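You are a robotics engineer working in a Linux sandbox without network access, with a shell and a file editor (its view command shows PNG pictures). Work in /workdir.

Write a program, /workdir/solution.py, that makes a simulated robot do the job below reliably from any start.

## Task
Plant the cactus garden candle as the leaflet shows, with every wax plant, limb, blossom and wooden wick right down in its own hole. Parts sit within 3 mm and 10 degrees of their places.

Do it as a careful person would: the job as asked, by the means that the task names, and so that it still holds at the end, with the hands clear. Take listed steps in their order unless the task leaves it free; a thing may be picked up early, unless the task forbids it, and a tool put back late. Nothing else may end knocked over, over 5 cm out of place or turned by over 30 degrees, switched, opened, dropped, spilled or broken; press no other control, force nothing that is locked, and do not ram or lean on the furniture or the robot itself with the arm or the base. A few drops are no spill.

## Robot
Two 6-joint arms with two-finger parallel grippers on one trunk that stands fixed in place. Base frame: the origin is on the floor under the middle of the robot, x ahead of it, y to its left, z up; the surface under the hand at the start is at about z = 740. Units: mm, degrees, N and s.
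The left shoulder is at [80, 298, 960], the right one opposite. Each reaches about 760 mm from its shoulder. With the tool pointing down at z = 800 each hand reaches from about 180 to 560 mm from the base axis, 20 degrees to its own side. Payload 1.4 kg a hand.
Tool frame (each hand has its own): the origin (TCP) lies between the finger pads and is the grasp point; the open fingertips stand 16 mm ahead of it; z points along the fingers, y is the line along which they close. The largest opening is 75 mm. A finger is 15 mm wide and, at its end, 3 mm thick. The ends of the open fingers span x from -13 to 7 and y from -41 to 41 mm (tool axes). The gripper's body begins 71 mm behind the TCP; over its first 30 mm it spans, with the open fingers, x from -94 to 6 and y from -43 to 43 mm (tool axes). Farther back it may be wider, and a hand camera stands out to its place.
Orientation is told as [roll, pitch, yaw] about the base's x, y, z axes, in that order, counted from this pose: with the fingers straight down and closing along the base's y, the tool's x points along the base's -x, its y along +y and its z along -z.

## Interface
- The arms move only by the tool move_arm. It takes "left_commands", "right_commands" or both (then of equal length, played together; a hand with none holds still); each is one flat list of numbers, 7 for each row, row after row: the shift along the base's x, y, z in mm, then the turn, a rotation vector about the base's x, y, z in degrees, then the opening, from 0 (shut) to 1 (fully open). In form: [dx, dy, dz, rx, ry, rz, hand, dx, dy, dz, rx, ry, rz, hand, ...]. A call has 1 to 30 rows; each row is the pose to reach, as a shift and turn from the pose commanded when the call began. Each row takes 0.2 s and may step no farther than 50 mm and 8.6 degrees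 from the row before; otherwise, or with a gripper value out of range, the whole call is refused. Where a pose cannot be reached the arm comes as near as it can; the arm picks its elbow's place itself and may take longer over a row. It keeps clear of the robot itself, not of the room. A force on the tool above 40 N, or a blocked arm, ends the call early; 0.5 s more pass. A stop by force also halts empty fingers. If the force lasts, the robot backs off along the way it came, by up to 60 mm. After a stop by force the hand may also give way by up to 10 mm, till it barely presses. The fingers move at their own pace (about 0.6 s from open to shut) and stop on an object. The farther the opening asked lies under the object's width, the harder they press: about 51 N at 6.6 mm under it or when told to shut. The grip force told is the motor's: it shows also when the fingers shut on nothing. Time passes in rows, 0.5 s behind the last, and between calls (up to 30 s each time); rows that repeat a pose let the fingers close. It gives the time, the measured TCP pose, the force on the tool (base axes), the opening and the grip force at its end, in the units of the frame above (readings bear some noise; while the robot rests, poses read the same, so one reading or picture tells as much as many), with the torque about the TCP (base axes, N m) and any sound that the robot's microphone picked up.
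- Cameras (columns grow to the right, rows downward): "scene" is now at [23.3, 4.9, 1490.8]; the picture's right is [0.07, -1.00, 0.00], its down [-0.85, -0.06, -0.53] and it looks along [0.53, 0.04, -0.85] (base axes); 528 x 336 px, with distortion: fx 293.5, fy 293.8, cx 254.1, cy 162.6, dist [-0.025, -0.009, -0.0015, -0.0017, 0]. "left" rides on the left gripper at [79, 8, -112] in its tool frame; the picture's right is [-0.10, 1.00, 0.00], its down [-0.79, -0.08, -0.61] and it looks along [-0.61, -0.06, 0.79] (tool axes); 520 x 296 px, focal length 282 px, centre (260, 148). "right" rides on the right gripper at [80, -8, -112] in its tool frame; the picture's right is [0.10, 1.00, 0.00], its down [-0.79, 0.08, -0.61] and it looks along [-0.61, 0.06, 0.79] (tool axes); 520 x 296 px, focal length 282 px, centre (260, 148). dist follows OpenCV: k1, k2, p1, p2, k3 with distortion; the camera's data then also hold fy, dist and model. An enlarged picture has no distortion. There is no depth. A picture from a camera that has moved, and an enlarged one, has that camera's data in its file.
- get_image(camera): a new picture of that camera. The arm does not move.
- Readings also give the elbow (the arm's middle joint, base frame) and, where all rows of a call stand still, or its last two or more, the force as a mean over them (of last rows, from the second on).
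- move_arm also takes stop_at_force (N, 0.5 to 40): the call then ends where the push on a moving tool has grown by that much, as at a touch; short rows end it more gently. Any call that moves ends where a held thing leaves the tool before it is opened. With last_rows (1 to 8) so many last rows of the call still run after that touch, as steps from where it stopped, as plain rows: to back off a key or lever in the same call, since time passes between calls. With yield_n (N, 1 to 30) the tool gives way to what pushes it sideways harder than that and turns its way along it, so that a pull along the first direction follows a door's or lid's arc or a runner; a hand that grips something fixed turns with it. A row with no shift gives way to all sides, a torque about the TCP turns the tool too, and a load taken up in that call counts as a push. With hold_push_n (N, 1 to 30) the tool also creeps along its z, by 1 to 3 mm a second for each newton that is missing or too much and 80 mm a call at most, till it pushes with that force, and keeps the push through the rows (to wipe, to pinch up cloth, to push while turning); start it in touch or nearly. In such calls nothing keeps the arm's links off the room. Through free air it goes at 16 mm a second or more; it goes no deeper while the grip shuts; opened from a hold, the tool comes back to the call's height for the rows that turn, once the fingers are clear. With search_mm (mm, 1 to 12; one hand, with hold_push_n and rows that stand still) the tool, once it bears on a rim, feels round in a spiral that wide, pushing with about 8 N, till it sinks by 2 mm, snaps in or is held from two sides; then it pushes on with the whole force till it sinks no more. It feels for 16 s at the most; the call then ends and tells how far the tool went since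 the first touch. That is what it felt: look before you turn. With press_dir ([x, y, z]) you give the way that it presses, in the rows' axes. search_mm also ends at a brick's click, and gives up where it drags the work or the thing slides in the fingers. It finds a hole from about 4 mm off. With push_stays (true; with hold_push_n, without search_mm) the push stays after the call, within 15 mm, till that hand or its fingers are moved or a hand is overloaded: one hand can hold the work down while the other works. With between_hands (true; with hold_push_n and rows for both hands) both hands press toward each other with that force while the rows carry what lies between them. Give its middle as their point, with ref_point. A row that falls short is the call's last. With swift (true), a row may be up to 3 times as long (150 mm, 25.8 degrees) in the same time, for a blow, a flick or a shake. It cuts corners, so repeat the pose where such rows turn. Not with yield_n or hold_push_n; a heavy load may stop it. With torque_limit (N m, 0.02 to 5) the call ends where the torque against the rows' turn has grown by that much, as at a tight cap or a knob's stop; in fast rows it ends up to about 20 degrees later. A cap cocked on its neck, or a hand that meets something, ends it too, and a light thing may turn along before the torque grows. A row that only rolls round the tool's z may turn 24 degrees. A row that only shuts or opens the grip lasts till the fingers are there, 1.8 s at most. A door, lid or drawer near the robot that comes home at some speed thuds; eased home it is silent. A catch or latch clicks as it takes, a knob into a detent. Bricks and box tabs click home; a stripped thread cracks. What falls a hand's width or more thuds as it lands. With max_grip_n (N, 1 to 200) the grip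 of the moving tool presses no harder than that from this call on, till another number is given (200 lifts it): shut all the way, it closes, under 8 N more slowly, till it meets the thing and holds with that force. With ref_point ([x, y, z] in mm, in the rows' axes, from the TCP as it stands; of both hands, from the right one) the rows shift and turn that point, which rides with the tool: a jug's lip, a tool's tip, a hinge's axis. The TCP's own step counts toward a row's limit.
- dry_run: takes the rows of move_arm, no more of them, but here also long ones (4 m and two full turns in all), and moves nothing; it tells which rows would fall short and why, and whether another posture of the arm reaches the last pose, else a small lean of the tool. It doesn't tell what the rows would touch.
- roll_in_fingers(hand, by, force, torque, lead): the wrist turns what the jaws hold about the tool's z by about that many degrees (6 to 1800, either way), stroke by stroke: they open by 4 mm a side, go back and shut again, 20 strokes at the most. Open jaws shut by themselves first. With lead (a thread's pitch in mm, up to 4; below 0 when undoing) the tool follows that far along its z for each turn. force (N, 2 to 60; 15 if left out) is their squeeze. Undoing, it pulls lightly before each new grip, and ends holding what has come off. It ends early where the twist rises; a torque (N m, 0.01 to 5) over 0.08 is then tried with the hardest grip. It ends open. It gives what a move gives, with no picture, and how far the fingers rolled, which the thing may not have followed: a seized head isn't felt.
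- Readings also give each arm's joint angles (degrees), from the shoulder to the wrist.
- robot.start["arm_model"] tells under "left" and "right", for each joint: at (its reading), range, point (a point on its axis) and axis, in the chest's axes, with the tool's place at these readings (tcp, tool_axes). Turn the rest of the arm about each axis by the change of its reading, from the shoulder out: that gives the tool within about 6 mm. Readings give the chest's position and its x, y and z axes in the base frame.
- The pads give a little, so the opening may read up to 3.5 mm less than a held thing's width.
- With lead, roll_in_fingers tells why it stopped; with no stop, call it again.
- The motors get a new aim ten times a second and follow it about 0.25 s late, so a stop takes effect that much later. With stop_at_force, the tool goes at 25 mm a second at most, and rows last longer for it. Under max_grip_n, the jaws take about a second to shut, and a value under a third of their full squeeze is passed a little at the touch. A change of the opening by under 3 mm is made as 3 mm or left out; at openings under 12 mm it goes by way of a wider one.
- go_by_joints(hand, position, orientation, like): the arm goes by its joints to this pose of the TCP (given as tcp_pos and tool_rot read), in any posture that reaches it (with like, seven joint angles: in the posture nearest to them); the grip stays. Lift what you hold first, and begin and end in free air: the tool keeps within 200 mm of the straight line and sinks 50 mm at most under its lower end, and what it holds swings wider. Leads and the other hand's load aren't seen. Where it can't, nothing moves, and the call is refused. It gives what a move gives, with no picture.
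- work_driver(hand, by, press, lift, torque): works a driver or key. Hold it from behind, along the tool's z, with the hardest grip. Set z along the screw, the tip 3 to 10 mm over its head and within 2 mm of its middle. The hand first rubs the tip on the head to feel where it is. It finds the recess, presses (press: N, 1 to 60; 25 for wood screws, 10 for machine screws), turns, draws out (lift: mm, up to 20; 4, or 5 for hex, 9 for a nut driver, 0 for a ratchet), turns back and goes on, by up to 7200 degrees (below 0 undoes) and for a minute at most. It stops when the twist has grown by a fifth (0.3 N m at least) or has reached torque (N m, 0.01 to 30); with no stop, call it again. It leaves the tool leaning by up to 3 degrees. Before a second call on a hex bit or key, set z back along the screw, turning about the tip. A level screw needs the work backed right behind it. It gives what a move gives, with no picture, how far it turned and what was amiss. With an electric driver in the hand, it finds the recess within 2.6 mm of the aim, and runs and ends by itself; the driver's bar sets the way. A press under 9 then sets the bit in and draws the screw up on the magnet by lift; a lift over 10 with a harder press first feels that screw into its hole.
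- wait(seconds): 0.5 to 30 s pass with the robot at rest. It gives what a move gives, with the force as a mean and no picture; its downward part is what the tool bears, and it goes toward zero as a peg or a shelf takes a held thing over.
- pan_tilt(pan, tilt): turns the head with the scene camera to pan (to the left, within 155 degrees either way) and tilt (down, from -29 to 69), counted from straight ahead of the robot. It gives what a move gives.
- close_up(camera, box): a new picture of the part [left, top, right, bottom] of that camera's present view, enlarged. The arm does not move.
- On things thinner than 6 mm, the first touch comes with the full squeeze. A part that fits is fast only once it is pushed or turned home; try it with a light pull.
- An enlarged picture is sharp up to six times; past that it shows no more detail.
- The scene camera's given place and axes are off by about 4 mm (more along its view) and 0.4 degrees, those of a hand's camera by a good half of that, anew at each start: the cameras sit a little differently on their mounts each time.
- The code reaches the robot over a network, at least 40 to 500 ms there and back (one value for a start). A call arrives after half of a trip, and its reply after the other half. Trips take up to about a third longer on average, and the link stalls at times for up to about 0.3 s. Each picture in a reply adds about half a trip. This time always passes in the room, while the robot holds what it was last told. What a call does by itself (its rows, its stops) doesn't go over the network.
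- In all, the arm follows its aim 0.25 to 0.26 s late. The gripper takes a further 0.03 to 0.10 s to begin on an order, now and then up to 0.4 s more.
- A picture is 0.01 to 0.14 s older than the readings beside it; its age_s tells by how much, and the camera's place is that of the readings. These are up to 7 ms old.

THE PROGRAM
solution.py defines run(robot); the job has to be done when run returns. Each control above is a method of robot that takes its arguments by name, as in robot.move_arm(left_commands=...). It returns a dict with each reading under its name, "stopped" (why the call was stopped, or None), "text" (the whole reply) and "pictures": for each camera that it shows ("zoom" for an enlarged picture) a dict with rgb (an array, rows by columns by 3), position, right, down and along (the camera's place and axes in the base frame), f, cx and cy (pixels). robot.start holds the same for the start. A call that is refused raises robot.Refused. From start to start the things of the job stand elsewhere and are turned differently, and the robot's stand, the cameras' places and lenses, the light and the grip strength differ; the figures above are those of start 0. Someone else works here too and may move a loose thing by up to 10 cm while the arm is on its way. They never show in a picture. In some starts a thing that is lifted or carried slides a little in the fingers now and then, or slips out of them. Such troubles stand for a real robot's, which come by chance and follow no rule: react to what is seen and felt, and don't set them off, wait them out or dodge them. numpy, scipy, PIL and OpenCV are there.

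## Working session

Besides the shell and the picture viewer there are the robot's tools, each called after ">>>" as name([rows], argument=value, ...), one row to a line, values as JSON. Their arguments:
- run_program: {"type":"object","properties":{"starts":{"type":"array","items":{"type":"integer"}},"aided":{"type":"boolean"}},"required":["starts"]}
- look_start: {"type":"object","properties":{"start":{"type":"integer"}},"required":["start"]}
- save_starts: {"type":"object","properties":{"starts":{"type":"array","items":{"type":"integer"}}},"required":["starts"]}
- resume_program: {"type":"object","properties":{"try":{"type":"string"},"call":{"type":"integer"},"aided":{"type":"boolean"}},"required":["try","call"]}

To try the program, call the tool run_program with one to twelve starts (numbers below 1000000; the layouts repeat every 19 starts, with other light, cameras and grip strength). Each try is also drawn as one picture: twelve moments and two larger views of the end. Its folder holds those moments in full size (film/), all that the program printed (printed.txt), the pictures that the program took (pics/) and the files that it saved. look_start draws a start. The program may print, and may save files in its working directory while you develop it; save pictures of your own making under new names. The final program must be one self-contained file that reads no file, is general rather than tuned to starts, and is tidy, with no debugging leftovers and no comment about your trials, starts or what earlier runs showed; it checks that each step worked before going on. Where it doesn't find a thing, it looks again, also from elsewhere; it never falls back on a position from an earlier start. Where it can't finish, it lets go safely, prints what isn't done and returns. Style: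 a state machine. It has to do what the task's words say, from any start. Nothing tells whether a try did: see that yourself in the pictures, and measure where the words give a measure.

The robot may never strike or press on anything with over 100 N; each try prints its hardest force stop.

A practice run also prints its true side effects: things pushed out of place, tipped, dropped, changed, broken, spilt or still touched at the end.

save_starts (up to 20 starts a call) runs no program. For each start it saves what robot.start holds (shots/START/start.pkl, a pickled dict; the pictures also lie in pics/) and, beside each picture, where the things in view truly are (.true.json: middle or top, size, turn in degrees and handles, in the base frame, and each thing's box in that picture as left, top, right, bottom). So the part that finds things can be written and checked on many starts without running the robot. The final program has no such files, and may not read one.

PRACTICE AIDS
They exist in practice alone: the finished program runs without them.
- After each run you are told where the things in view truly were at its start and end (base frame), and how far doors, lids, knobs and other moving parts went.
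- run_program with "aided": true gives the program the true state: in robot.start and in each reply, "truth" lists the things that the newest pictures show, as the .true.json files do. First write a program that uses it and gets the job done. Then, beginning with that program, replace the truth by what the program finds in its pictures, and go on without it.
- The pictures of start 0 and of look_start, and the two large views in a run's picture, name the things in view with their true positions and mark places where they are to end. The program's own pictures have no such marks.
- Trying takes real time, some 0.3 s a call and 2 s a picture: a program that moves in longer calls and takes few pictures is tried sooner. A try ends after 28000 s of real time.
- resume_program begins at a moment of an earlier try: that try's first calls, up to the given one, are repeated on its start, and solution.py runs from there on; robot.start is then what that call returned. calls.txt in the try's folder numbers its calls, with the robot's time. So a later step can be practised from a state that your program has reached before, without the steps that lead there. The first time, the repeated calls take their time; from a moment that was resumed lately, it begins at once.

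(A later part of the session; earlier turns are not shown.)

```bash
cd /workdir; cat src/35_fit.py
```

```text
# ------------------------------------------------- finding a part's outline
def disc(radius):
    offsets = np.arange(-int(radius), int(radius) + 1)
    return (np.hypot(offsets, offsets[:, None]) <= radius + 0.3).astype(np.uint8)


def morph(mask, operation, radius):
    return cv2.morphologyEx(mask.astype(np.uint8), operation, disc(radius)) > 0


def filled(mask, area):
    """A mask without its holes of up to so many pixels."""
    _, labels, stats, _ = cv2.connectedComponentsWithStats((~mask).astype(np.uint8), connectivity=4)
    return mask | (stats[:, cv2.CC_STAT_AREA] <= area)[labels]


def detail(view, scale):
    """The strength of fine edges."""
    grey = np.log(view.rgb.mean(2).astype(np.float32) + 12)
    sigma = max(0.15 * scale, 0.7)
    fine = np.abs(cv2.GaussianBlur(grey, (0, 0), sigma) - cv2.GaussianBlur(grey, (0, 0), 2.2 * sigma))
    return cv2.GaussianBlur(fine, (0, 0), 1.5 * sigma)


def segment(view, colour, scale, leeway):
    """The pixels of a colour, and those that are of no part's colour. White stands out by its creases alone."""
    if colour == "white":
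        fine = detail(view, scale)
        pale = (np.abs(view.chroma - BOARD_CHROMA) < 0.2) & (view.rgb.max(2) > 0.3 * np.percentile(view.rgb, 80))
        creases = pale & (fine > 2.4 * np.percentile(fine, 30) + 0.003)
        leaves = filled(morph(creases, cv2.MORPH_CLOSE, 0.5 * scale), 25 * scale ** 2)
        inside = morph(morph(leaves, cv2.MORPH_OPEN, 2 * scale + 2.5), cv2.MORPH_ERODE, max(0.55 * scale, 2))
    else:
        off = off_colour(view.chroma, colour)
        inside = filled((off < view.plain) & (off < 0.5) & (off <= view.nearest + leeway), 20 * scale ** 2)
    if colour == "brown":
        inside = morph(morph(inside, cv2.MORPH_OPEN, 1), cv2.MORPH_DILATE, 1 + scale / 6)
    return inside, ~inside & (view.plain < view.nearest + leeway) & (view.rgb.max(2) > 28)


def silhouette(view, body, grow=0.0):
    """The pixels that a body covers if it is grown by some millimetres."""
    mask = np.zeros(view.size[::-1], np.uint8)
    for solid, pose in body:
        X = apply(pose, solid.corners)
        depth = (X - view.eye) @ view.pose[:3, 2]
        if depth.max() > 20:
            ahead, behind = depth > 15, depth <= 15
            share = (depth[ahead, None] - 15) / (depth[ahead, None] - depth[behind])
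            cuts = X[ahead, None] + share[..., None] * (X[behind] - X[ahead, None])
            uv = view.project(np.vstack([X[ahead], cuts.reshape(-1, 3)])) - 0.5
            hull = cv2.convexHull((16 * uv.clip(-20000, 20000)).astype(np.int32))
            cv2.fillConvexPoly(mask, hull, 1, shift=4)
            if grow:
                cv2.polylines(mask, [hull], True, 1, int(min(2 * grow * view.f / max(depth.mean(), 100), 200)) + 1, shift=4)
    return mask > 0


def sample(image, uv):
    return cv2.remap(image, uv[None].astype(np.float32) - 0.5, None, cv2.INTER_LINEAR, borderMode=cv2.BORDER_REPLICATE)[0]


def distance_to(mask):
    return np.minimum(cv2.distanceTransform((~mask).astype(np.uint8), cv2.DIST_L2, 5), 1000)


class Sight:
    """What a picture tells of a part: pixels that are `inside` it, pixels that are `outside`, and neither.

    Among `cluttered` pixels other things may have the part's colour.
    """

    def __init__(self, view, inside, outside, cluttered=False):
        self.view, self.inside, self.outside = view, inside, outside
        depth = np.where(outside, distance_to(~outside) - 0.5, 0.5 - distance_to(outside))
        smooth = cv2.GaussianBlur(depth, (0, 0), 2)
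        self.fields = np.dstack([cv2.GaussianBlur(depth, (0, 0), 0.7), cv2.Sobel(smooth, -1, 1, 0),
                                 cv2.Sobel(smooth, -1, 0, 1), distance_to(inside)])
        self.rim = np.argwhere(inside & ~morph(inside, cv2.MORPH_ERODE, 1) & ~np.asarray(cluttered))[:, ::-1] + 0.5


class Outline:
    """The outline of some solids in a sight, moved by some millimetres in the picture.

    Its two comparisons give places on it, the ways in the picture that mend them, their
    misses in millimetres, the misses that are to be expected, and the lengths that they stand for.
    """

    def __init__(self, sight, solids, pose, shift):
        self.sight, view = sight, sight.view
        ends, strays, self.firsts = [], [], []
        for solid in solids:
            X = apply(pose, solid.corners)
            order = cv2.convexHull(view.project(X).astype(np.float32), returnPoints=False)[:, 0]
            pairs = np.stack([order, np.roll(order, -1)], 1)
            self.firsts.append(sum(map(len, ends)))
            ends.append(X[pairs])
            strays.append(solid.stray[pairs].mean(1))
        self.ends, self.scale = np.vstack(ends), view.scale(pose[:3, 3])
        self.strays = np.concatenate(strays) + 0.7 / self.scale
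        uv = view.project(self.ends) + shift * self.scale
        self.starts, self.steps = uv[:, 0], uv[:, 1] - uv[:, 0] + 1e-9
        self.normals = unit(self.steps[:, ::-1] * [1, -1])

    def beyond(self, pixels):
        """How far pixels lie beyond each edge, and beyond each solid."""
        edges = (pixels @ self.normals.T - (self.normals * self.starts).sum(1)) / self.scale
        return edges, np.maximum.reduceat(edges, self.firsts, axis=1)

    def places(self, edge, share):
        return self.ends[edge, 0] + share[:, None] * (self.ends[edge, 1] - self.ends[edge, 0])

    def against_edges(self):
        """Compares the visible outline with the edge of the outside pixels."""
        view, lengths = self.sight.view, np.linalg.norm(self.steps, axis=1) / self.scale
        at = np.arange(0.6, lengths.sum(), 1.2)
        edge = np.searchsorted(lengths.cumsum(), at)
        share = 1 - (lengths.cumsum()[edge] - at) / lengths[edge]
        X, pixels = self.places(edge, share), self.starts[edge] + share[:, None] * self.steps[edge]
        depth, *slope, _ = sample(self.sight.fields, pixels).T
        outward = unit(np.stack(slope, 1) + 1e-9)
        bordered = sample(self.sight.fields, pixels - depth[:, None] * outward)[:, 3] < 1.5 + 0.25 * self.scale
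        seen = (self.beyond(pixels)[1].min(1) > -0.1) & ((pixels > 1) & (pixels < view.size - 1)).all(1)
        seen[seen] = ~hidden(X[seen], view.eye)
        miss, allowed = depth / self.scale, 0.4 + 1.6 * self.strays[edge]
        self.tally = np.array([seen, seen & bordered & (np.abs(miss) < allowed), seen & (miss > allowed + 0.5)]).sum(1)
        used = seen & ((miss > 0) | (bordered & ((outward * self.normals[edge]).sum(1) > 0.5)))
        return X[used], -outward[used], miss[used], self.strays[edge[used]], 1.2

    def against_rim(self, reach):
        """Compares the outline with those inside pixels near it that it leaves bare."""
        rim, around = self.sight.rim, reach * self.scale
        rim = rim[((rim > self.starts.min(0) - around) & (rim < self.starts.max(0) + around)).all(1)]
        stride = max(int(self.scale), 1, len(rim) // 400)
        rim = rim[::stride]
        edges, solids = self.beyond(rim)
        left = (solids.min(1) > 0) & (solids.min(1) < reach)
        owner = np.searchsorted(self.firsts, np.arange(len(self.ends)), side="right") - 1
        edge = np.where(owner == solids[left].argmin(1)[:, None], edges[left], -np.inf).argmax(1)
        share = ((rim[left] - self.starts[edge]) * self.steps[edge]).sum(1) / (self.steps[edge] ** 2).sum(1)
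        return (self.places(edge, share.clip(0, 1)), self.normals[edge], solids[left].min(1), self.strays[edge],
                stride / self.scale)


class Fit:
    """The pose of some solids that suits the sights best, within `reach` millimetres of a guess.

    The guess holds within `spread`: millimetres along, and degrees about, the axes of the frame `about`.
    `agree` and `clash` are the shares of the outline that lie on a seen edge and on plain background.
    """

    def __init__(self, solids, sights, guess, about, spread, reach):
        slack = np.concatenate([spread] + [[sight.view.slack] * 2 for sight in sights])
        x, local = np.zeros(len(slack)), inverse(about) @ guess
        for blur in reach * np.array([1, 1, 0.7, 0.7, 0.5, 0.5, 0.3, 0.3, 0.2, 0.1, 0.1, 0.05, 0, 0, 0, 0]):
            pivot, tally, spill = about @ twist(x[:6]), np.zeros(3), 0
            H, g = np.diag(slack ** -2.0), -x / slack ** 2
            for k, sight in enumerate(sights):
                view, own = sight.view, slice(6 + 2 * k, 8 + 2 * k)
                outline = Outline(sight, solids, pivot @ local, x[own])
                edges, rim = outline.against_edges(), outline.against_rim(5 + 1.5 * blur)
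                tally, spill = tally + outline.tally, spill + rim[4] * (rim[2] > 1 + 2 * rim[3]).sum()
                for (X, way, miss, stray, length), firm in ((edges, edges[2] > 0), (rim, False)):
                    slant = (way * (view.project(X) - view.centre)).sum(1) / view.f
                    push = np.column_stack([way, -slant]) @ view.pose[:3, :3].T
                    J = np.zeros((len(X), len(x)))
                    J[:, :3], J[:, own] = push @ about[:3, :3], way
                    J[:, 3:6] = np.radians(np.cross(X - pivot[:3, 3], push)) @ about[:3, :3]
                    trust = 1 / (1 + (miss / (3 * stray + 0.5 * blur)) ** 2)
                    weight = length / 4 / (stray + 0.1 * blur) ** 2 * np.where(firm, trust, 0.65 * trust ** 2)
                    H, g = H + J.T @ (J * weight[:, None]), g + J.T @ (miss * weight)
            x = x + np.linalg.solve(H + np.diag(0.02 * H.diagonal() + 0.03), g)
        self.pose, self.doubt = about @ twist(x[:6]) @ local, np.sqrt(np.linalg.inv(H).diagonal()[:6])
        self.shifts = x[6:].reshape(-1, 2)
        self.agree, self.clash, self.spill = np.append(tally[1:], spill / 1.2) / (tally[0] + 10)
        self.merit = self.agree - 2.5 * self.clash - 0.5 * min(self.spill, 0.4)


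def rib_axis(sights, centre, radius):
    """The line through the centre of a ball on which its ribs meet, or None."""
    normals, weights = [], []
    for sight in sights:
        view, scale = sight.view, sight.view.scale(centre)
        grey = np.log(cv2.GaussianBlur(view.rgb[..., 1].astype(np.float32), (0, 0), max(0.2 * scale, 0.8)) + 12)
        doubled = (cv2.Sobel(grey, -1, 1, 0) + 1j * cv2.Sobel(grey, -1, 0, 1)) ** 2
        rows, cols = (index[::int(scale ** 2) + 1] for index in np.nonzero(morph(sight.inside, cv2.MORPH_ERODE, 1.5 * scale)))
        across = np.sqrt(ndimage.gaussian_filter(doubled, 0.6 * scale)[rows, cols]) * scale + 1e-9
        pixels = np.c_[cols, rows] + 0.5
        rays = view.rays(pixels)
        planes = np.cross(rays, view.rays(pixels + unit(np.c_[-across.imag, across.real])))
        near = view.eye + rays * (rays @ (centre - view.eye))[:, None] - centre
        depth = radius ** 2 - (near ** 2).sum(1)
        hit = depth > 0.2 * radius ** 2
        outward = (near[hit] - rays[hit] * np.sqrt(depth[hit, None])) / radius
        normals.append(unit(planes[hit] - outward * (planes[hit] * outward).sum(1, keepdims=True)))
        weights.append(np.minimum(np.abs(across[hit]), 0.6) ** 2)
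    normals, weights, axis = np.vstack(normals), np.concatenate(weights), np.zeros(3)
    for width in (1, 0.7, 0.5, 0.4, 0.3, 0.25, 0.2, 0.2):
        trust = weights / (1 + (normals @ axis / width) ** 2) ** 2
        axis = np.linalg.eigh(normals.T @ (normals * trust[:, None]))[1][:, 0]
    return axis if len(normals) > 10 * radius and trust.sum() > 0.4 * weights.sum() else None


def smooth_sole(kind, sights, pose):
    """Above 0 if the sights are smooth where the part would show its underside, below 0 if they are rough there."""
    votes = []
    for sight in sights:
        view = sight.view
        sole = silhouette(view, [(turned((0, SOLES[kind]), (0.1, SOLES[kind])), pose)])
        whole = silhouette(view, [(solid, pose) for solid in SOLIDS[kind]]) & sight.inside
        bare = sole & whole & ~silhouette(view, [(SOLIDS[kind][0], pose)], 1.5)
        facing = unit(pose[:3, 3] - view.eye) @ pose[:3, 2]
        if facing > 0.2 and bare.sum() > 50 and (whole & ~sole).sum() > 50:
            fine = detail(view, 2.5 * view.scale(pose[:3, 3]))
            ratio = np.percentile(fine[bare], 80) / (np.percentile(fine[whole & ~sole], 80) + 1e-6)
            votes.append(facing * np.clip(1.6 - 3 * ratio, -1, 1))
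    return np.mean(votes or 0)


def upended(pose, centre, axis):
    """The pose turned about a point by the least that lays the part's axis along `axis`."""
    R = Rotation.align_vectors([axis], [pose[:3, 2]])[0].as_matrix()
    return frame(R, centre - R @ centre) @ pose


def fit_part(kind, sights, guess, shift, turn, reach):
    """The fit of a part whose middle is known within `shift` millimetres and its turn within `turn` degrees."""
    def fit(pose, turn, reach):
        spread = np.r_[np.zeros(3) + shift, np.zeros(3) + turn]
        return Fit(SOLIDS[kind], sights, pose, frame(p=apply(pose, MIDDLES[kind])), spread, reach)

    best = fit(guess, turn, reach)
    if kind in BALLS:
        centre = apply(best.pose, BALLS[kind][0] * UP)
        axis = rib_axis(sights, centre, BALLS[kind][1])
        if axis is not None and np.min(turn) > 3:
            best = fit(upended(best.pose, centre, axis * np.sign(axis @ guess[:3, 2])), 1.0, 2)
        elif axis is not None:
            best.merit -= np.clip(np.linalg.norm(np.cross(axis, best.pose[:3, 2])) - 0.15, 0, 0.25)
    if kind in SOLES:
        best.merit += 0.4 * smooth_sole(kind, sights, best.pose)
    return best


def rest_height(kind, pose):
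    """How far a part has to rise so that it rests on the ground, there or a little to one side."""
    X = apply(pose, PART_CLOUDS[kind].points) + 3 * CROSS[:, None] * [1, 1, 0]
    return min(np.percentile(ground_at(X) - X[..., 2], 99, axis=1), key=abs)


def guesses(kind, sight, blob, count):
    """Poses, unlike each other, in which a part covers much of a blob in the sight and little else."""
    view, (rows, cols) = sight.view, np.nonzero(blob)
    spot = view.ground([cols.mean(), rows.mean()], BOARD + 15)
    shrink = min(0.6 / view.scale(spot), 1.0)
    slopes = (view.project(spot + np.eye(3)) - view.project(spot)) * shrink
    corners = [solid.corners - MIDDLES[kind] for solid in SOLIDS[kind]]
    half = int(np.linalg.norm(np.vstack(corners), axis=1).max() * np.linalg.norm(slopes, 2)) + 2
    corner = np.array([cols.min(), rows.min()]) * shrink - 1.4 * half
    size = (np.array([np.ptp(cols), np.ptp(rows)]) * shrink + 2.8 * half + 2).astype(int)
    worth = cv2.GaussianBlur((blob & sight.inside) - np.float32(1.3) * sight.outside, (0, 0), 0.4 / shrink)
    worth = cv2.warpAffine(worth.astype(np.float32), np.c_[shrink * np.eye(2), 0.5 * shrink - 0.5 - corner], tuple(size))
    found = []
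    for R in ATTITUDES[SYMMETRY[kind]]:
        shape = np.zeros((2 * half + 1, 2 * half + 1), np.uint8)
        for X in corners:
            cv2.fillConvexPoly(shape, cv2.convexHull((16 * (0.96 * X @ R.T @ slopes + half)).astype(np.int32)), 1, shift=4)
        _, score, _, at = cv2.minMaxLoc(cv2.matchTemplate(worth, shape.astype(np.float32), cv2.TM_CCORR))
        found.append((score * (1.04 if R[2, 2] > 0.99 else 1), (np.add(at, half + 0.5) + corner) / shrink, R))
    poses = []
    for _, uv, R in sorted(found, key=lambda entry: -entry[0]):
        if all(unlike(kind, R, pose[:3, :3]) > 40 for pose in poses):
            heights = np.arange(TABLE, RIM + 60, 2.0)
            tries = frame(R, view.ground(uv, heights[:, None]) - R @ MIDDLES[kind])
            poses.append(next((pose for pose in tries if rest_height(kind, pose) < 2), tries[-1]))
        if len(poses) == count:
            break
    return poses


def search_part(kind, sights, starts):
    """The best fit of a part that lies near the starting poses, or sits in a stand there."""
    def lying(pose, turn, bonus=0.0):
        fit = fit_part(kind, sights, pose, 10, turn, 8)
        rise = rest_height(kind, fit.pose)
        if rise > 4 or bonus and rise > -6:
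            fit = fit_part(kind, sights, shifted(fit.pose, rise * UP), np.array([8, 8, 0.1]), turn, 3 + abs(rise) / 2)
        fit.merit += bonus - 0.02 * min(abs(rest_height(kind, fit.pose)), 8)
        return fit

    fits, round_part = [lying(pose, 20) for pose in starts], SYMMETRY[kind] > 2
    best = max(fits, key=lambda fit: fit.merit).pose
    for axis in range(1 if round_part else 3):
        fits.append(lying(best @ frame(p=MIDDLES[kind]) @ frame(axis_turn(axis, 180)) @ frame(p=-MIDDLES[kind]), 20))
    fits.append(lying(max(fits, key=lambda fit: fit.merit).pose, 8, 0.02))
    if round_part:
        fits.append(lying(upended(best, apply(best, MIDDLES[kind]), UP), 0.3, 0.08))
    middles = apply(np.array(starts + [best]), MIDDLES[kind])
    for seat in SEATS[kind][cdist(SEATS[kind][:, :2, 3], middles[:, :2]).min(1) < 30]:
        fits.append(fit_part(kind, sights, seat, 0.3, 1.0, 3))
        fits[-1].merit += 0.08
    return max(fits, key=lambda fit: fit.merit)


# ---------------------------------------------------------------- the leaflet
LEAFLET = [block((-210, 210), (0, 299), (-6, 1))]
INK = [(-196, 181, -87, 167), (-186, 217, -77, 202), (-59, 54, 50, 40), (75, 37, 196, 37), (75, 91, 196, 91),
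       (75, 37, 75, 91), (196, 37, 196, 91), (-195, 285, 30, 285), (72, 129, 196, 129), (-60, 250, -60, 264),
       (75, 250, 75, 264), (0, 205, 0, 228), (0, 75, 0, 100)]
PAPER = [(-55, 22, 195, 22), (-190, 232, -80, 228), (60, 285, 200, 285), (75, 106, 196, 106), (-190, 150, -80, 150),
         (67, 20, 67, 110), (-55, 120, 55, 120)]


def find_leaflet(view):
    """The frame of the leaflet, which leans behind the trough, from the larger marks of its print."""
    def poses(rows):
        R = axis_turn(2, rows[..., 2]) @ axis_turn(1, 30) @ np.array([[0, 0, -1], [-1, 0, 0], [0, 1, 0]])
        return frame(R, rows * [1, 1, 0] + [0, 0, TABLE])

    ink, paper = (np.vstack([np.linspace((a, b, 0), (c, d, 0), 7) for a, b, c, d in lines]) for lines in (INK, PAPER))
    grey = view.rgb.min(2).astype(np.float32)
    dark = 1 - grey / (cv2.morphologyEx(grey, cv2.MORPH_CLOSE, np.ones((25, 25))) + 1)
    best, chance = np.array([160.0, 0, 0]), np.random.default_rng(0)
    for spread, blur in ((180, 3.5), (40, 2.5), (12, 1.5), (4, 1)):
        rows = best + chance.uniform(-1, 1, (3000, 3)) * spread * [0.5, 1, 0.12]
        image = cv2.GaussianBlur(dark, (0, 0), blur)
        shades = [cv2.remap(image, view.project(apply(poses(rows), X)).astype(np.float32) - 0.5, None, cv2.INTER_LINEAR)
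                  for X in (ink, paper)]
        scores = np.sqrt(shades[0].clip(0)).mean(1) - np.sqrt(shades[1].clip(0)).mean(1)
        best = rows[scores.argmax()]
    return poses(best) if scores.max() > 0.25 else None
```

```bash
cd /workdir; cat src/50_robot.py
```

```text
# ---------------------------------------------------------------- the robot
FRICTION = np.array([0.15, 0.4, 0.3, 0.25, 0.25, 0.2])
FULL_OPENING = 75.0
LEVERS = np.array([11, 11, 8, 5, 3.5, 2.5])


class Trouble(Exception):
    """A step did not go as planned."""


class Link:
    """The line to the robot. It keeps the latest readings and the board's place."""

    def __init__(self, robot):
        self.robot, self.readings = robot, dict(robot.start)
        self.tools = {hand: read_pose(self.readings, hand) for hand in SIDE}
        self.base = np.eye(4)
        self.free = np.ones(len(MARKS), bool)

    def call(self, name, **arguments):
        reply = getattr(self.robot, name)(**arguments)
        self.readings.update(reply)
        self.tools.update({hand: read_pose(reply, hand) for hand in SIDE if hand + "_tcp_pos" in reply})
        return reply

    def enlarge(self, camera, wide, middle, zoom):
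        half = wide.size / 2 / np.clip(zoom, 1, 6)
        middle = np.clip(middle, half, wide.size - half)
        box = [float(v) for v in (*(middle - half), *(middle + half))]
        picture = self.call("close_up", camera=camera, box=box)["pictures"]["zoom"]
        view = View(picture, wide.pose @ inverse(wide.given) @ given_pose(picture), wide.cast)
        view.slack = wide.slack
        return view


class Head:
    """The scene camera."""

    def __init__(self, link):
        self.link = link
        self.calibration = Calibration(self.cameras, [8, 8, 6, 0.8, 0.8, 0.8], [0.2, 0.2, 0.2, 0.01, 0.01, 0.01])
        self.wide = None

    def cameras(self, given, errors):
        T = self.link.base @ given
        return frame(twist(errors)[..., :3, :3] @ T[:3, :3], T[:3, 3] + errors[..., :3])

    def turn(self, pan, tilt):
        self.link.call("pan_tilt", pan=pan, tilt=tilt)
        picture = self.link.call("get_image", camera="scene")["pictures"]["scene"]
        self.wide = View(picture, given_pose(picture))

    def look(self, X, zoom, learn=False):
        self.wide.pose = self.cameras(self.wide.given, self.calibration.errors)
        view = self.link.enlarge("scene", self.wide, self.wide.project(X), zoom)
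        if learn:
            self.calibration.learn(view.given, view, self.link.free)
            view.pose = self.cameras(view.given, self.calibration.errors)
        return view


def tool_of_camera(R, mount, ray, X, distance):
    """Tool frames of the turns R whose camera has X on a ray of its own."""
    return frame(R, X - R @ (mount[:3, 3] + distance * mount[:3, :3] @ ray))


class Hand:
    """An arm with its gripper and camera. Frames are true ones, joints are as read."""

    def __init__(self, link, name):
        self.link, self.name, self.other = link, name, None
        self.aim, self.opening = self.joints(), FULL_OPENING
        self.part, self.hold, self.width = None, None, 0.0
        self.wide, self.marks, self.cast = None, 0, 0j
        self.lag, self.side, self.play = np.zeros(6), np.ones(6), np.zeros(18)
        self.mount = self.given_mount = inverse(link.tools[name]) @ given_pose(link.readings["pictures"][name])
        self.root = frame(p=[60, 300 * SIDE[name], 960])
        self.calibration = Calibration(self.cameras,
                                       [2, 2, 2, 2.5, 2.5, 3, 8, 8, 4, 0.7, 1.2, 1] + [0.3] * 6,
                                       [0.12, 0.08, 0.1, 0.18, 0.18, 0.12] + [0] * 12)

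    def read(self, what):
        return self.link.readings[f"{self.name}_{what}"]

    def joints(self):
        return backward(self.name, self.link.tools[self.name])[0]

    def base(self, errors):
        return self.link.base @ self.root @ twist(errors[..., 6:12]) @ inverse(self.root)

    def frames(self, q, errors=None):
        errors = self.calibration.errors if errors is None else errors
        return self.base(errors) @ np.array(links(self.name, q + errors[..., :6]))

    def cameras(self, q, errors=None):
        errors = self.calibration.errors if errors is None else errors
        return self.frames(q, errors)[-1] @ twist(errors[..., 12:]) @ self.mount

    def tool(self):
        return self.frames(self.joints(), self.calibration.errors + self.play)[-1]

    def body(self, q=None):
        """The solids of the arm and the gripper, where they are or at some joints."""
        frames = self.frames(self.joints(), self.calibration.errors + self.play) if q is None else self.frames(q)
        return list(zip(LINKS, frames)) + gripper(self.name, frames[-1], self.read("finger_gap"))

    def in_view(self):
        """The solids of the gripper that its own camera can see."""
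        return gripper(self.name, self.tool(), self.read("finger_gap"))[:7]

    def solve(self, T):
        """Joints for true tool frames, and the degrees that they keep from their ends."""
        errors = self.calibration.errors
        q, margin = backward(self.name, inverse(self.base(errors)) @ T)
        q = q - errors[:6]
        return q, np.minimum(margin, np.minimum(q - LOW, HIGH - q).min(-1))

    def room(self, q, terrain, least=0, opening=None, body=None):
        """The tiers of margin that rows of joints keep from the terrain, the arm itself, and a body.

        Left to itself, it takes the gripper as it is, with its load, and the other arm for the body.
        """
        frames, (points, needs) = self.frames(q), gripper_points(self.name, self.opening if opening is None else opening)
        if opening is None and self.part:
            cloud = PART_CLOUDS[self.part.kind]
            points, needs = np.vstack([points, apply(self.hold, cloud.points)]), np.r_[needs, cloud.needs]
        if body is None:
            body = self.other.body() + (self.other.part.body() if self.other.part not in (None, self.part) else [])
        X, needs = apply(frames[-1], points), np.maximum(needs, np.reshape(least, (-1, 1))) + np.zeros((len(q), 1), int)
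        tiers = terrain.room(X, needs)
        clear = tiers > 0
        frames, X, needs = frames[:, clear], X[clear], needs[clear]
        upper, *lower = [apply(T, cloud.points) for T, cloud in zip(frames, LINK_CLOUDS)]
        lower = np.concatenate(lower, axis=1)
        itself = np.minimum(room_from(apply(inverse(frames[0]), X), 5, [(LINKS[0], np.eye(4))]),
                            room_from(X, 5, [(SHOULDER, self.link.base @ self.root)]))
        itself[(np.abs(upper[..., 1]) > WALLS).any(1)] = 0
        tiers[clear] = np.min([tiers[clear], 2 * itself, terrain.room(lower, np.array(5)), room_from(X, needs, body),
                               room_from(np.concatenate([upper, lower], axis=1), 5, body)], axis=0)
        return tiers

    def route(self, goal, terrain):
        """A short and clear path of joints to the goal that the robot accepts, or None."""
        def cost(path):
            legs = list(zip([self.aim] + path, path))
            lengths = [np.linalg.norm((b - a) * LEVERS) for a, b in legs]
            q = np.vstack([np.linspace(a, b, int(length / 8) + 2) for (a, b), length in zip(legs, lengths)])
            tools = self.frames(q)[-1]
            from_ends = cdist(tools[:, :3, 3], ends[:, :3, 3])
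            tiers = self.room(q, terrain, (from_ends.min(1) / 7).astype(int).clip(0, 4))
            if (tiers[from_ends[:, 0] > 20] == 0).any() or tiers[-1] == 0:
                return np.inf
            return sum(lengths) + np.array([400, 80, 30, 6, 0])[tiers].sum() + 0.3 * (835 - tools[:, 2, 3]).clip(0).sum()

        ends = self.frames(np.array([self.aim, goal]))[-1]
        paths = [[goal]]
        for way in (25 * UP, 55 * UP, 100 * UP, -40 * ends[:, :3, 2], 30 * UP - 80 * ends[:, :3, 2]):
            (first, last), margins = self.solve(shifted(ends, way))
            first, last = [first] * int(margins[0] > 2), [last] * int(margins[1] > 2)
            paths += [first + last + [goal], first + [goal], last + [goal]]
        costs, chance, refusals = list(map(cost, paths)), np.random.default_rng(0), 0
        for spread in np.linspace(8, 45, 150):
            best = np.argmin(costs)
            if costs[best] < np.inf:
                if self.accepts(self.rows(paths[best])):
                    return paths[best]
                costs[best], refusals = np.inf, refusals + 1
            if refusals > 6 or self.room(goal[None], terrain)[0] == 0:
                break
            via = np.clip((self.aim + goal) / 2 + [0, -15, 0, 0, 0, 0] + spread * chance.normal(size=6), LOW + 8, HIGH - 8)
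            first, last = (paths[2 + 3 * chance.integers(5) + k][:-1] for k in (0, 1))
            paths.append([*first, via, *last, goal])
            costs.append(cost(paths[-1]))
        return None

    def commands(self, rows):
        origin, numbers, turn = forward(self.name, self.aim), [], np.zeros(3)
        for T in forward(self.name, np.array(rows)):
            short = np.degrees(rotvec(T[:3, :3] @ origin[:3, :3].T))
            turn = min(short, short - 360 * unit(short + 1e-9), key=lambda v: np.linalg.norm(v - turn))
            numbers += [*(T[:3, 3] - origin[:3, 3]), *turn, self.opening / FULL_OPENING]
        return {self.name + "_commands": [float(v) for v in numbers]}

    def accepts(self, rows):
        try:
            reply = self.link.call("dry_run", **self.commands(rows[::-(len(rows) // 30 + 1)][:30][::-1]))
        except self.link.robot.Refused:
            return False
        return "fall short" not in reply["text"]

    def send(self, rows, **options):
        """Plays rows of joints; raises Trouble if the arm does not get through them."""
        self.play, self.wide = np.zeros(18), None
        for start in range(0, len(rows), 30):
            reply = self.link.call("move_arm", **self.commands(rows[start:start + 30]), **options)
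            self.aim = rows[start:start + 30][-1]
            if self.part:
                self.part.pose = self.tool() @ self.hold
            if reply["stopped"] or "out of reach" in reply["text"]:
                self.aim, self.lag = self.joints(), np.zeros(6)
                raise Trouble(f"the {self.name} arm did not get through: {reply['stopped'] or 'out of reach'}")

    def rows(self, path, step=44.0):
        """Divides a path of joints into rows that the robot accepts."""
        rows = [self.aim]
        for goal in path:
            count = 1
            while True:
                piece = np.linspace(rows[-1], goal, count + 1)
                frames = forward(self.name, piece)
                if all(d < step and a < 8 for d, a in map(apart, frames, frames[1:])):
                    break
                count += 1 + count // 6
            rows += list(piece[1:])
        return rows[1:]

    def travel(self, path):
        """Follows a path at speed, and eases into its corners and its end."""
        eased = []
        for start, goal in zip([self.aim] + path, path):
            length = max(np.linalg.norm((goal - start) * LEVERS), 1)
            eased += [goal + (start - goal) * rest / length for rest in (24, 7, 0) if rest < length]
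        self.lag = np.zeros(6)
        self.send(self.rows(eased))

    def reach(self, goal, terrain):
        """Goes to some joints if there is a clear way."""
        path = self.route(goal, terrain) if np.abs(goal - self.aim).max() > 0.5 else []
        if path:
            self.travel(path)
        return path is not None

    def line(self, A, B, step):
        count = int(max(apart(A, B)[0] / step, apart(A, B)[1] / 4)) + 1
        return list(self.solve(np.array([blend(A, B, (k + 1) / count) for k in range(count)]))[0])

    def creep(self, T, way, fresh=False):
        """Comes to T slowly along `way`, with each joint turning one known way, so that its friction repeats."""
        goal = self.solve(T)[0]
        back = self.solve(shifted(T, -5 * way))[0] - goal
        if fresh:
            self.side = np.sign(np.where(np.abs(back) > 0.12, back, self.joints() - goal + 1e-9))
            self.lag = -self.side * FRICTION
        path = [goal + self.lag + share * (back + 3 * self.side * FRICTION)
                for share in (1, 1, 0.7, 0.5, 0.35, 0.25, 0.17, 0.1, 0.05, 0)]
        self.send(self.rows(path))
        self.lag += 0.85 * (goal - self.joints())

    def grip(self, opening, force=None):
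        self.opening = float(np.clip(opening, 0, FULL_OPENING))
        play = self.play
        self.send([self.aim], **({"max_grip_n": force} if force else {}))
        self.play = play

    def look(self):
        """A wide picture. The holes that it shows correct the places of the camera and the tool."""
        for _ in range(4):
            picture, before = self.link.call("get_image", camera=self.name)["pictures"][self.name], self.link.tools[self.name]
            self.link.tools[self.name] = given_pose(picture) @ inverse(self.given_mount)
            if apart(before, self.link.tools[self.name])[0] < 1:
                break
        q = self.joints()
        self.wide = View(picture, self.cameras(q), self.cast)
        errors, self.marks = self.calibration.learn(q, self.wide, self.link.free)
        self.play, self.wide.pose = errors - self.calibration.errors, self.cameras(q, errors)
        self.wide.slack = 0.4 if self.marks > 1 else 2.0

    def zoom(self, X, radius):
        zoom = self.wide.size[1] / 2 / (radius * self.wide.scale(X))
        view = self.link.enlarge(self.name, self.wide, self.wide.project(X), zoom)
        view.slack *= max(np.linalg.norm(X - view.eye) / 300, 1)
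        return view

    def find_fingers(self, views):
        """Learns where the camera truly sits, from what stays dark in like views before several grounds."""
        tool, gap = self.tool(), self.read("finger_gap")
        view, body = views[-1], gripper(self.name, np.eye(4), gap)
        tips = [Solid(apply(pose, solid.corners)) for solid, pose in (body[0], body[3])]
        near = silhouette(view, [(solid, tool) for solid in tips], 5)
        rest = silhouette(view, [(solid, tool @ pose) for solid, pose in body[1:3] + body[4:]], 2)
        grey = cv2.GaussianBlur(np.max([view.rgb.max(2) for view in views], axis=0), (0, 0), 0.6)
        dark = grey < cv2.threshold(grey[near], 0, 1, cv2.THRESH_OTSU)[0]
        view.slack = 0.01
        fit = Fit(tips, [Sight(view, dark & near, ~dark, rest)], tool, tool, [3, 3, 3, 0.05, 0.05, 0.05], 4)
        if fit.clash < 0.03:
            self.mount = inverse(fit.pose) @ tool @ self.mount

    def lookouts(self, X, distances):
        """Joints from which the camera faces X, with the camera's frames."""
        heading, lean, roll = np.meshgrid(np.arange(-135, 136, 15), np.arange(-12, 100, 11), (-80, -40, 0, 40, 80))
        R = tool_turn(heading.ravel(), lean.ravel(), roll.ravel())
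        tools = np.concatenate([tool_of_camera(R, self.mount, unit(np.array([0, down, 1])), X, distance)
                                for down in (0, -0.3) for distance in distances])
        q, margin = self.solve(tools)
        good = (margin > 10) & (np.abs(q[:, 4]) < 70) & (tools[:, 2, 3] > TABLE + 50)
        return q[good], tools[good] @ self.mount

    def marks_in_view(self, cameras):
        Y = apply(inverse(cameras), MARKS[self.link.free])
        steep = (cameras[:, None, 2, 3] - MARKS[self.link.free, 2]) > 0.28 * np.linalg.norm(Y, axis=-1)
        return (steep & (np.abs(Y[..., :2]) < Y[..., 2:] * [0.88, 0.5]).all(-1) & (Y[..., 2] < 520)
                & ((Y[..., 1] < -0.1 * Y[..., 2]) | (np.abs(Y[..., 0]) < 0.2 * Y[..., 2]))).sum(1)
```

```bash
cd /workdir; cat src/60_room.py
```

```text
# ----------------------------------------------------------------- the room
KIT = [("large barrel", "green"), ("trunk", "green"), ("large pad", "lime"), ("small barrel", "teal"),
       ("wick", "brown"), ("wick", "brown"), ("leafy rosette", "purple"), ("plump rosette", "green"),
       ("rose", "red"), ("plump rosette", "blue"), ("pale rosette", "white"), ("blossom", "pink"),
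       ("blossom", "yellow"), ("blossom", "orange"), ("arm", "green"), ("arm", "green"),
       ("small pad", "lime"), ("small pad", "lime")]
PARKING = {name: np.array([25.0 * side, -45, 120, 70, 0, 0]) for name, side in SIDE.items()}
PEDESTAL = [block((-300, 158), (-480, 480), (0, 895)), block((-300, 80), (-90, 90), (0, 1600))]
LOOSE_HEIGHT = block((-280, 260), (-WALLS, WALLS), (TABLE, 850))


class Part:
    def __init__(self, kind, colour):
        self.kind, self.colour = kind, colour
        self.pose, self.merit, self.views = None, 0.0, []

    def __str__(self):
        return f"{self.colour} {self.kind}"

    def body(self):
        return [(solid, self.pose) for solid in SOLIDS[self.kind]]

    def points(self):
        return apply(self.pose, PART_CLOUDS[self.kind].points)

    def middle(self):
        return apply(self.pose, MIDDLES[self.kind])


class Room:
    """The robot, the parts, and the ways to see where they are."""

    def __init__(self, robot):
        self.link = Link(robot)
        self.head = Head(self.link)
        self.hands = left, right = [Hand(self.link, name) for name in SIDE]
        left.other, right.other = right, left
        self.parts = [Part(*entry) for entry in KIT]
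        self.leaflet, self.wary, self.terrains = [], True, {}

    def lying(self):
        """The parts that have a known place and are in no hand."""
        return [part for part in self.parts if part.pose is not None and all(hand.part is not part for hand in self.hands)]

    def robot(self):
        return [piece for hand in self.hands for piece in hand.body()]

    def terrain(self, without=None):
        """All that is in the way. While the robot is wary, parts may stand anywhere."""
        parts = [part for part in self.lying() if part is not without]
        body = self.leaflet + [(solid, self.link.base) for solid in PEDESTAL] + [(LOOSE_HEIGHT, np.eye(4))] * self.wary
        key = (len(body), *(part.pose.tobytes() for part in parts))
        if key not in self.terrains:
            heights = raise_ground(GROUND, [piece for part in parts for piece in part.body()])
            self.terrains = dict(list(self.terrains.items())[-1:]) | {key: Terrain(heights, body)}
        return self.terrains[key]

    def go(self, hand, q):
        """Moves an arm clear of all else; the other arm makes way if it has to."""
        for makes_way in (False, True):
            if makes_way and not hand.other.part:
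                hand.other.reach(PARKING[hand.other.name], self.terrain())
            if hand.reach(q, self.terrain()):
                return
        raise Trouble(f"the {hand.name} arm has no clear way")

    def park(self):
        for hand in sorted(self.hands, key=lambda hand: -hand.tool()[2, 3]):
            self.go(hand, PARKING[hand.name])

    def find_board(self):
        """Finds the board and the leaflet with the scene camera."""
        for pan, tilt, zoom in ((0, 52, 2.6), (0, 52, 2.0), (4, 48, 2.3), (-4, 56, 3.0)):
            self.link.base = np.eye(4)
            self.head.turn(pan, tilt)
            view = self.head.look(np.array([560, -20, WAX]), zoom)
            board = find_trough(view.ground(dark_spots(view.rgb, 11)[:, :2], WAX))
            if board is None:
                continue
            self.link.base = inverse(board)
            views = [self.head.look(np.array([-50, y, STAND_TOP]), 4, learn=True) for y in (0, -260, 260)]
            self.head.wide.cast = colour_cast(views)
            leaflet = find_leaflet(self.head.look(np.array([200, 0, 860]), 2.2))
            if leaflet is not None:
                self.leaflet = [(solid, leaflet) for solid in LEAFLET]
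                return
        raise Trouble("the trough and its leaflet are not in sight")

    def calibrate(self, hand):
        """Shows the holes to a hand's camera from postures that differ as much as can be."""
        side, terrain = SIDE[hand.name], self.terrain()
        q, cameras = map(np.concatenate, zip(*(hand.lookouts(np.array([-30, side * y, WAX]), (230, 300))
                                               for y in (0, 120, 240))))
        marks = hand.marks_in_view(cameras)
        good = np.flatnonzero((marks > 6) & (hand.frames(q)[-1][:, 2, 3] > 885))
        good = good[hand.room(q[good], terrain, least=5) == TIERS]
        q, cameras, marks = q[good], cameras[good], marks[good]
        steepest = (marks - 25 * cameras[:, 2, 2] - np.abs(q[:, 4:]).sum(1) / 10).argmax()
        chosen, fingers = [steepest], []
        for _ in range(9):
            chosen.append((cdist(q * [2, 1, 1, 1, 1, 0.6], q[chosen] * [2, 1, 1, 1, 1, 0.6]).min(1) + marks).argmax())
        while chosen:
            if not hand.reach(q[chosen.pop(0)], terrain):
                continue
            chosen.sort(key=lambda k: np.abs(q[k] - hand.aim).max())
            hand.look()
            if len(fingers) < 4:
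                fingers.append(hand.zoom(hand.tool()[:3, 3], 32))
                if len(fingers) == 4:
                    hand.find_fingers(fingers)
        if len(hand.calibration.sightings) < 6:
            raise Trouble(f"the {hand.name} camera does not find the holes")
        hand.cast = colour_cast([sighting[1] for sighting in hand.calibration.sightings])

    def visible(self, points, eye, body, without=None):
        return 1 - hidden(points, eye, self.terrain(without).heights, body + self.leaflet).mean()

    def face(self, hand, points, eyes, slope, part):
        """Brings a free hand's camera to where it sees the points well, and otherwise than other eyes do."""
        X = points.mean(0)
        q, cameras = hand.lookouts(X, (210, 270, 350, 470))
        q, cameras = np.vstack([hand.aim, q]), np.concatenate([[hand.cameras(hand.aim)], cameras])
        ways, here = unit(cameras[:, :3, 3] - X), apply(inverse(cameras), X)
        worth = (0.25 * np.minimum(hand.marks_in_view(cameras), 4) - ((np.degrees(np.arcsin(ways[:, 2])) - slope) / 16) ** 2
                 - np.linalg.norm(here, axis=1) / 170 - np.linalg.norm((q - hand.aim) * LEVERS, axis=1) / 700)
        for eye in eyes:
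            worth -= 4 * (ways @ unit(eye - X)) ** 4
        worth[0] += 0.7 if (np.abs(here[0, :2]) < here[0, 2] * np.array([0.7, 0.36])).all() and here[0, 2] > 190 else -100
        other, found = hand.other.body(), []
        for batch in np.array_split(np.argsort(-worth)[:1500], 15):
            for k in batch[hand.room(q[batch], self.terrain(), least=5) >= 3][:25]:
                own = gripper(hand.name, cameras[k] @ inverse(hand.mount), hand.opening)[:6]
                found.append((worth[k] - 7 * (1 - self.visible(points, cameras[k, :3, 3], own + other, part)), k))
            if found and max(found)[0] > worth[batch].min(initial=np.inf):
                break
        for _, k in sorted(found, reverse=True)[:4]:
            if hand.reach(q[k], self.terrain()):
                break

    def observe(self, points, movers, slope=42, part=None, before=()):
        """Enlarged views of some points from all cameras that see them, after the movers have found new sides to look from."""
        points = points[::1 + len(points) // 40]
        X = points.mean(0)
        radius = np.linalg.norm(points - X, axis=1).max() + 16
        eyes = [hand.cameras(hand.aim)[:3, 3] for hand in self.hands if hand not in movers] + [view.eye for view in before]
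        for hand in sorted(movers, key=lambda hand: -SIDE[hand.name] * X[1]):
            self.face(hand, points, eyes, slope, part)
            eyes.append(hand.cameras(hand.aim)[:3, 3])
        views, robot = [], self.robot()
        for hand in self.hands:
            if hand.wide is None:
                hand.look()
            if hand.wide.shows(X, 10) and self.visible(points, hand.wide.eye, hand.in_view() + hand.other.body(), part) > 0.25:
                views.append(hand.zoom(X, radius))
        if self.visible(points, self.head.wide.eye, robot, part) > 0.4:
            views.append(self.head.look(X, 6))
        for view in views:
            view.robot = robot
        return views

    def sight(self, view, colour, X, part=None, leeway=0.15):
        """What a view tells of a part near X, apart from the robot and the other things."""
        inside, outside = segment(view, colour, view.scale(X), leeway)
        dark = view.rgb.max(2) < min(0.5 * np.percentile(view.rgb.max(2), 97), 110)
        robot = silhouette(view, view.robot, 2) | silhouette(view, view.robot, 9) & dark
        leaflet = silhouette(view, self.leaflet, 3)
        others = [other for other in self.parts if other is not part and other.pose is not None]
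        like = silhouette(view, [piece for other in others if alike(colour, other.colour) for piece in other.body()], 1.8)
        ahead = silhouette(view, [piece for other in others if other.colour == "white" for piece in other.body()], 1.8)
        if self.leaflet and (apply(inverse(self.leaflet[0][1]), np.array([X, view.eye]))[:, 2] * [-1, 1] > 0).all():
            ahead |= leaflet
        if colour == "white":
            inside &= ~robot
        return Sight(view, inside & ~like & ~ahead, outside & ~robot & ~ahead, leaflet | morph(like, cv2.MORPH_DILATE, 2))

    def missing(self, colour=None):
        return [part for part in self.parts if part.pose is None and colour in (None, part.colour)]

    def tiles(self, places, zoom):
        views, robot = [self.head.look(np.array([x, y, STAND_TOP]), zoom) for x, y in places], self.robot()
        for view in views:
            view.robot = robot
        return views

    def sweep(self, slope):
        """Wide views of the whole table from the hands' cameras."""
        views = []
        for y in (420, 220, 20, -20, -220, -420):
            hand = self.hands[y < 0]
            for x in (-160, 110):
                self.face(hand, np.array([x, y, WAX + 5]) + 30 * CROSS * [1, 1, 0], [], slope, None)
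                hand.look()
                hand.wide.robot = self.robot()
                views.append(hand.wide)
            if y in (20, -420):
                self.go(hand, PARKING[hand.name])
        return views

    def patches(self, view, colour):
        """Areas, places and radii of the patches of a colour on the table that no known thing accounts for."""
        scale = view.scale(view.ground(view.size / 2, STAND_TOP))
        known = [piece for part in self.parts if part.pose is not None for piece in part.body()]
        mask = segment(view, colour, scale, 0)[0] & ~silhouette(view, self.leaflet + view.robot + known, 3)
        mask = morph(mask, cv2.MORPH_OPEN, (8 if colour == "white" else 1.5) * scale)
        _, _, stats, centres = cv2.connectedComponentsWithStats(mask.astype(np.uint8))
        high, low = (view.ground(centres[1:], z + 12) for z in (WAX, BOARD))
        X = np.where(ground_at(high)[:, None] >= WAX, high, low)
        sizes = stats[1:] / view.scale(X)[:, None]
        areas, radii = sizes[:, 4] / view.scale(X), sizes[:, 2:4].max(1) / 2
        good = (areas > 30) & (radii < 110) & (np.abs(X[:, :2] - [-10, 0]) < [265, WALLS - 10]).all(1)
        return list(zip(areas[good], X[good], radii[good].clip(18)))

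    def search(self, part, views, X, radius):
        """The best fit of a part within a radius of X, or None."""
        sights, near = [self.sight(view, part.colour, X, part) for view in views], turned((-radius, radius), (radius, radius))
        blobs = [sight.inside & silhouette(sight.view, [(near, frame(p=X))]) & ~silhouette(sight.view, self.leaflet, 3)
                 for sight in sights]
        areas = np.array([blob.sum() / view.scale(X) ** 2 for blob, view in zip(blobs, views)])
        starts = [pose for k in np.argsort(-areas)[:2] if areas[k] > 0.02 * SIZES[part.kind] ** 2
                  for pose in guesses(part.kind, sights[k], blobs[k], 3 if SYMMETRY[part.kind] > 1 else 6)]
        return search_part(part.kind, sights, starts) if starts else None

    def identify(self, colour, X, radius):
        """Looks closely at a patch of colour and takes it for the missing part that suits it best, if one does."""
        views, parts = [], {str(part): part for part in self.missing() if alike(part.colour, colour)}.values()
        for slope in (42, 65):
            views += self.observe(X + radius * CROSS * [1, 1, 0.4], self.hands, slope, before=views)
            fits = [(part, self.search(part, views, X, radius + 6)) for part in parts] if views else []
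            fits = [(part, fit) for part, fit in fits if fit and fit.merit > (0.22 if part.colour == colour else 0.7)]
            part, fit = max(fits, key=lambda entry: (entry[1].merit - 0.15) * SIZES[entry[0].kind], default=(None, None))
            if len(views) > 1 and (fit.merit > 0.7 if fit else len(views) > 2):
                break
        if fit:
            part.pose, part.merit, part.views = fit.pose, fit.merit, views
        return bool(fit)

    def pursue(self, colour, views):
        """Follows up the patches of a colour in some views until no part of that colour is missing."""
        vain = []
        while self.missing(colour) and len(vain) < 4:
            leads = [patch for view in views for patch in self.patches(view, colour)]
            leads = [lead[1:] for lead in sorted(leads, key=lambda lead: -lead[0])]
            if colour == "brown":
                leads = [(apply(seat, 10 * UP), 20) for seat in SEATS["wick"][2:] if self.vacant(seat[:3, 3])] + leads
            leads = [(X, radius) for X, radius in leads if all(np.linalg.norm(X - seen) > 20 for seen in vain)]
            if not leads:
                return
            if not self.identify(colour, *leads[0]):
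                vain.append(leads[0][0])

    def survey(self):
        """Finds the parts whose places are not known: with the scene camera first, then with the hands' cameras."""
        sought = self.missing()
        for slope in (None, 75, 45):
            if self.missing():
                self.park()
                self.wary = True
                views = self.sweep(slope) if slope else self.tiles([(x, y) for x in (-150, 110) for y in (465, 155, -155, -465)], 3.6)
                for colour in ("green", "teal", "lime", "purple", "red", "blue", "pink", "yellow", "orange", "white", "brown"):
                    self.pursue(colour, views)
                self.wary = False
        for part in sorted(sought, key=lambda part: -part.merit):
            if part.pose is not None and part.merit < 0.75:
                fit = self.search(part, part.views, part.middle(), SIZES[part.kind] / 2)
                if fit and fit.merit > part.merit:
                    part.pose, part.merit = fit.pose, fit.merit
            part.views = []
        self.link.free = np.array([self.vacant(mark) for mark in MARKS])

    def vacant(self, hole):
        return all(np.linalg.norm(part.pose[:3, 3] - hole) > 6 for part in self.lying())

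    def fits(self, part, seat):
        """Whether a part can be lowered into a seat without meeting another."""
        points = PART_CLOUDS[part.kind].points
        X = apply(shifted(seat, 3 * UP), points[points[:, 2] >= 0])
        return self.terrain(part).room(X[None], np.array(0))[0] > 0

    def audit(self):
        """Forgets the places of the parts that the scene camera shows to be elsewhere."""
        for view in self.tiles([(-60, y) for y in (340, 0, -340)], 2.8):
            for part in self.lying():
                if part.colour not in ("white", "brown") and view.shows(part.middle(), 25):
                    core = morph(silhouette(view, part.body()), cv2.MORPH_ERODE, 2)
                    sight = self.sight(view, part.colour, part.middle(), part)
                    if (core & sight.outside).sum() > 0.45 * core.sum() and not hidden(part.middle()[None], view.eye)[0]:
                        part.pose = None
```

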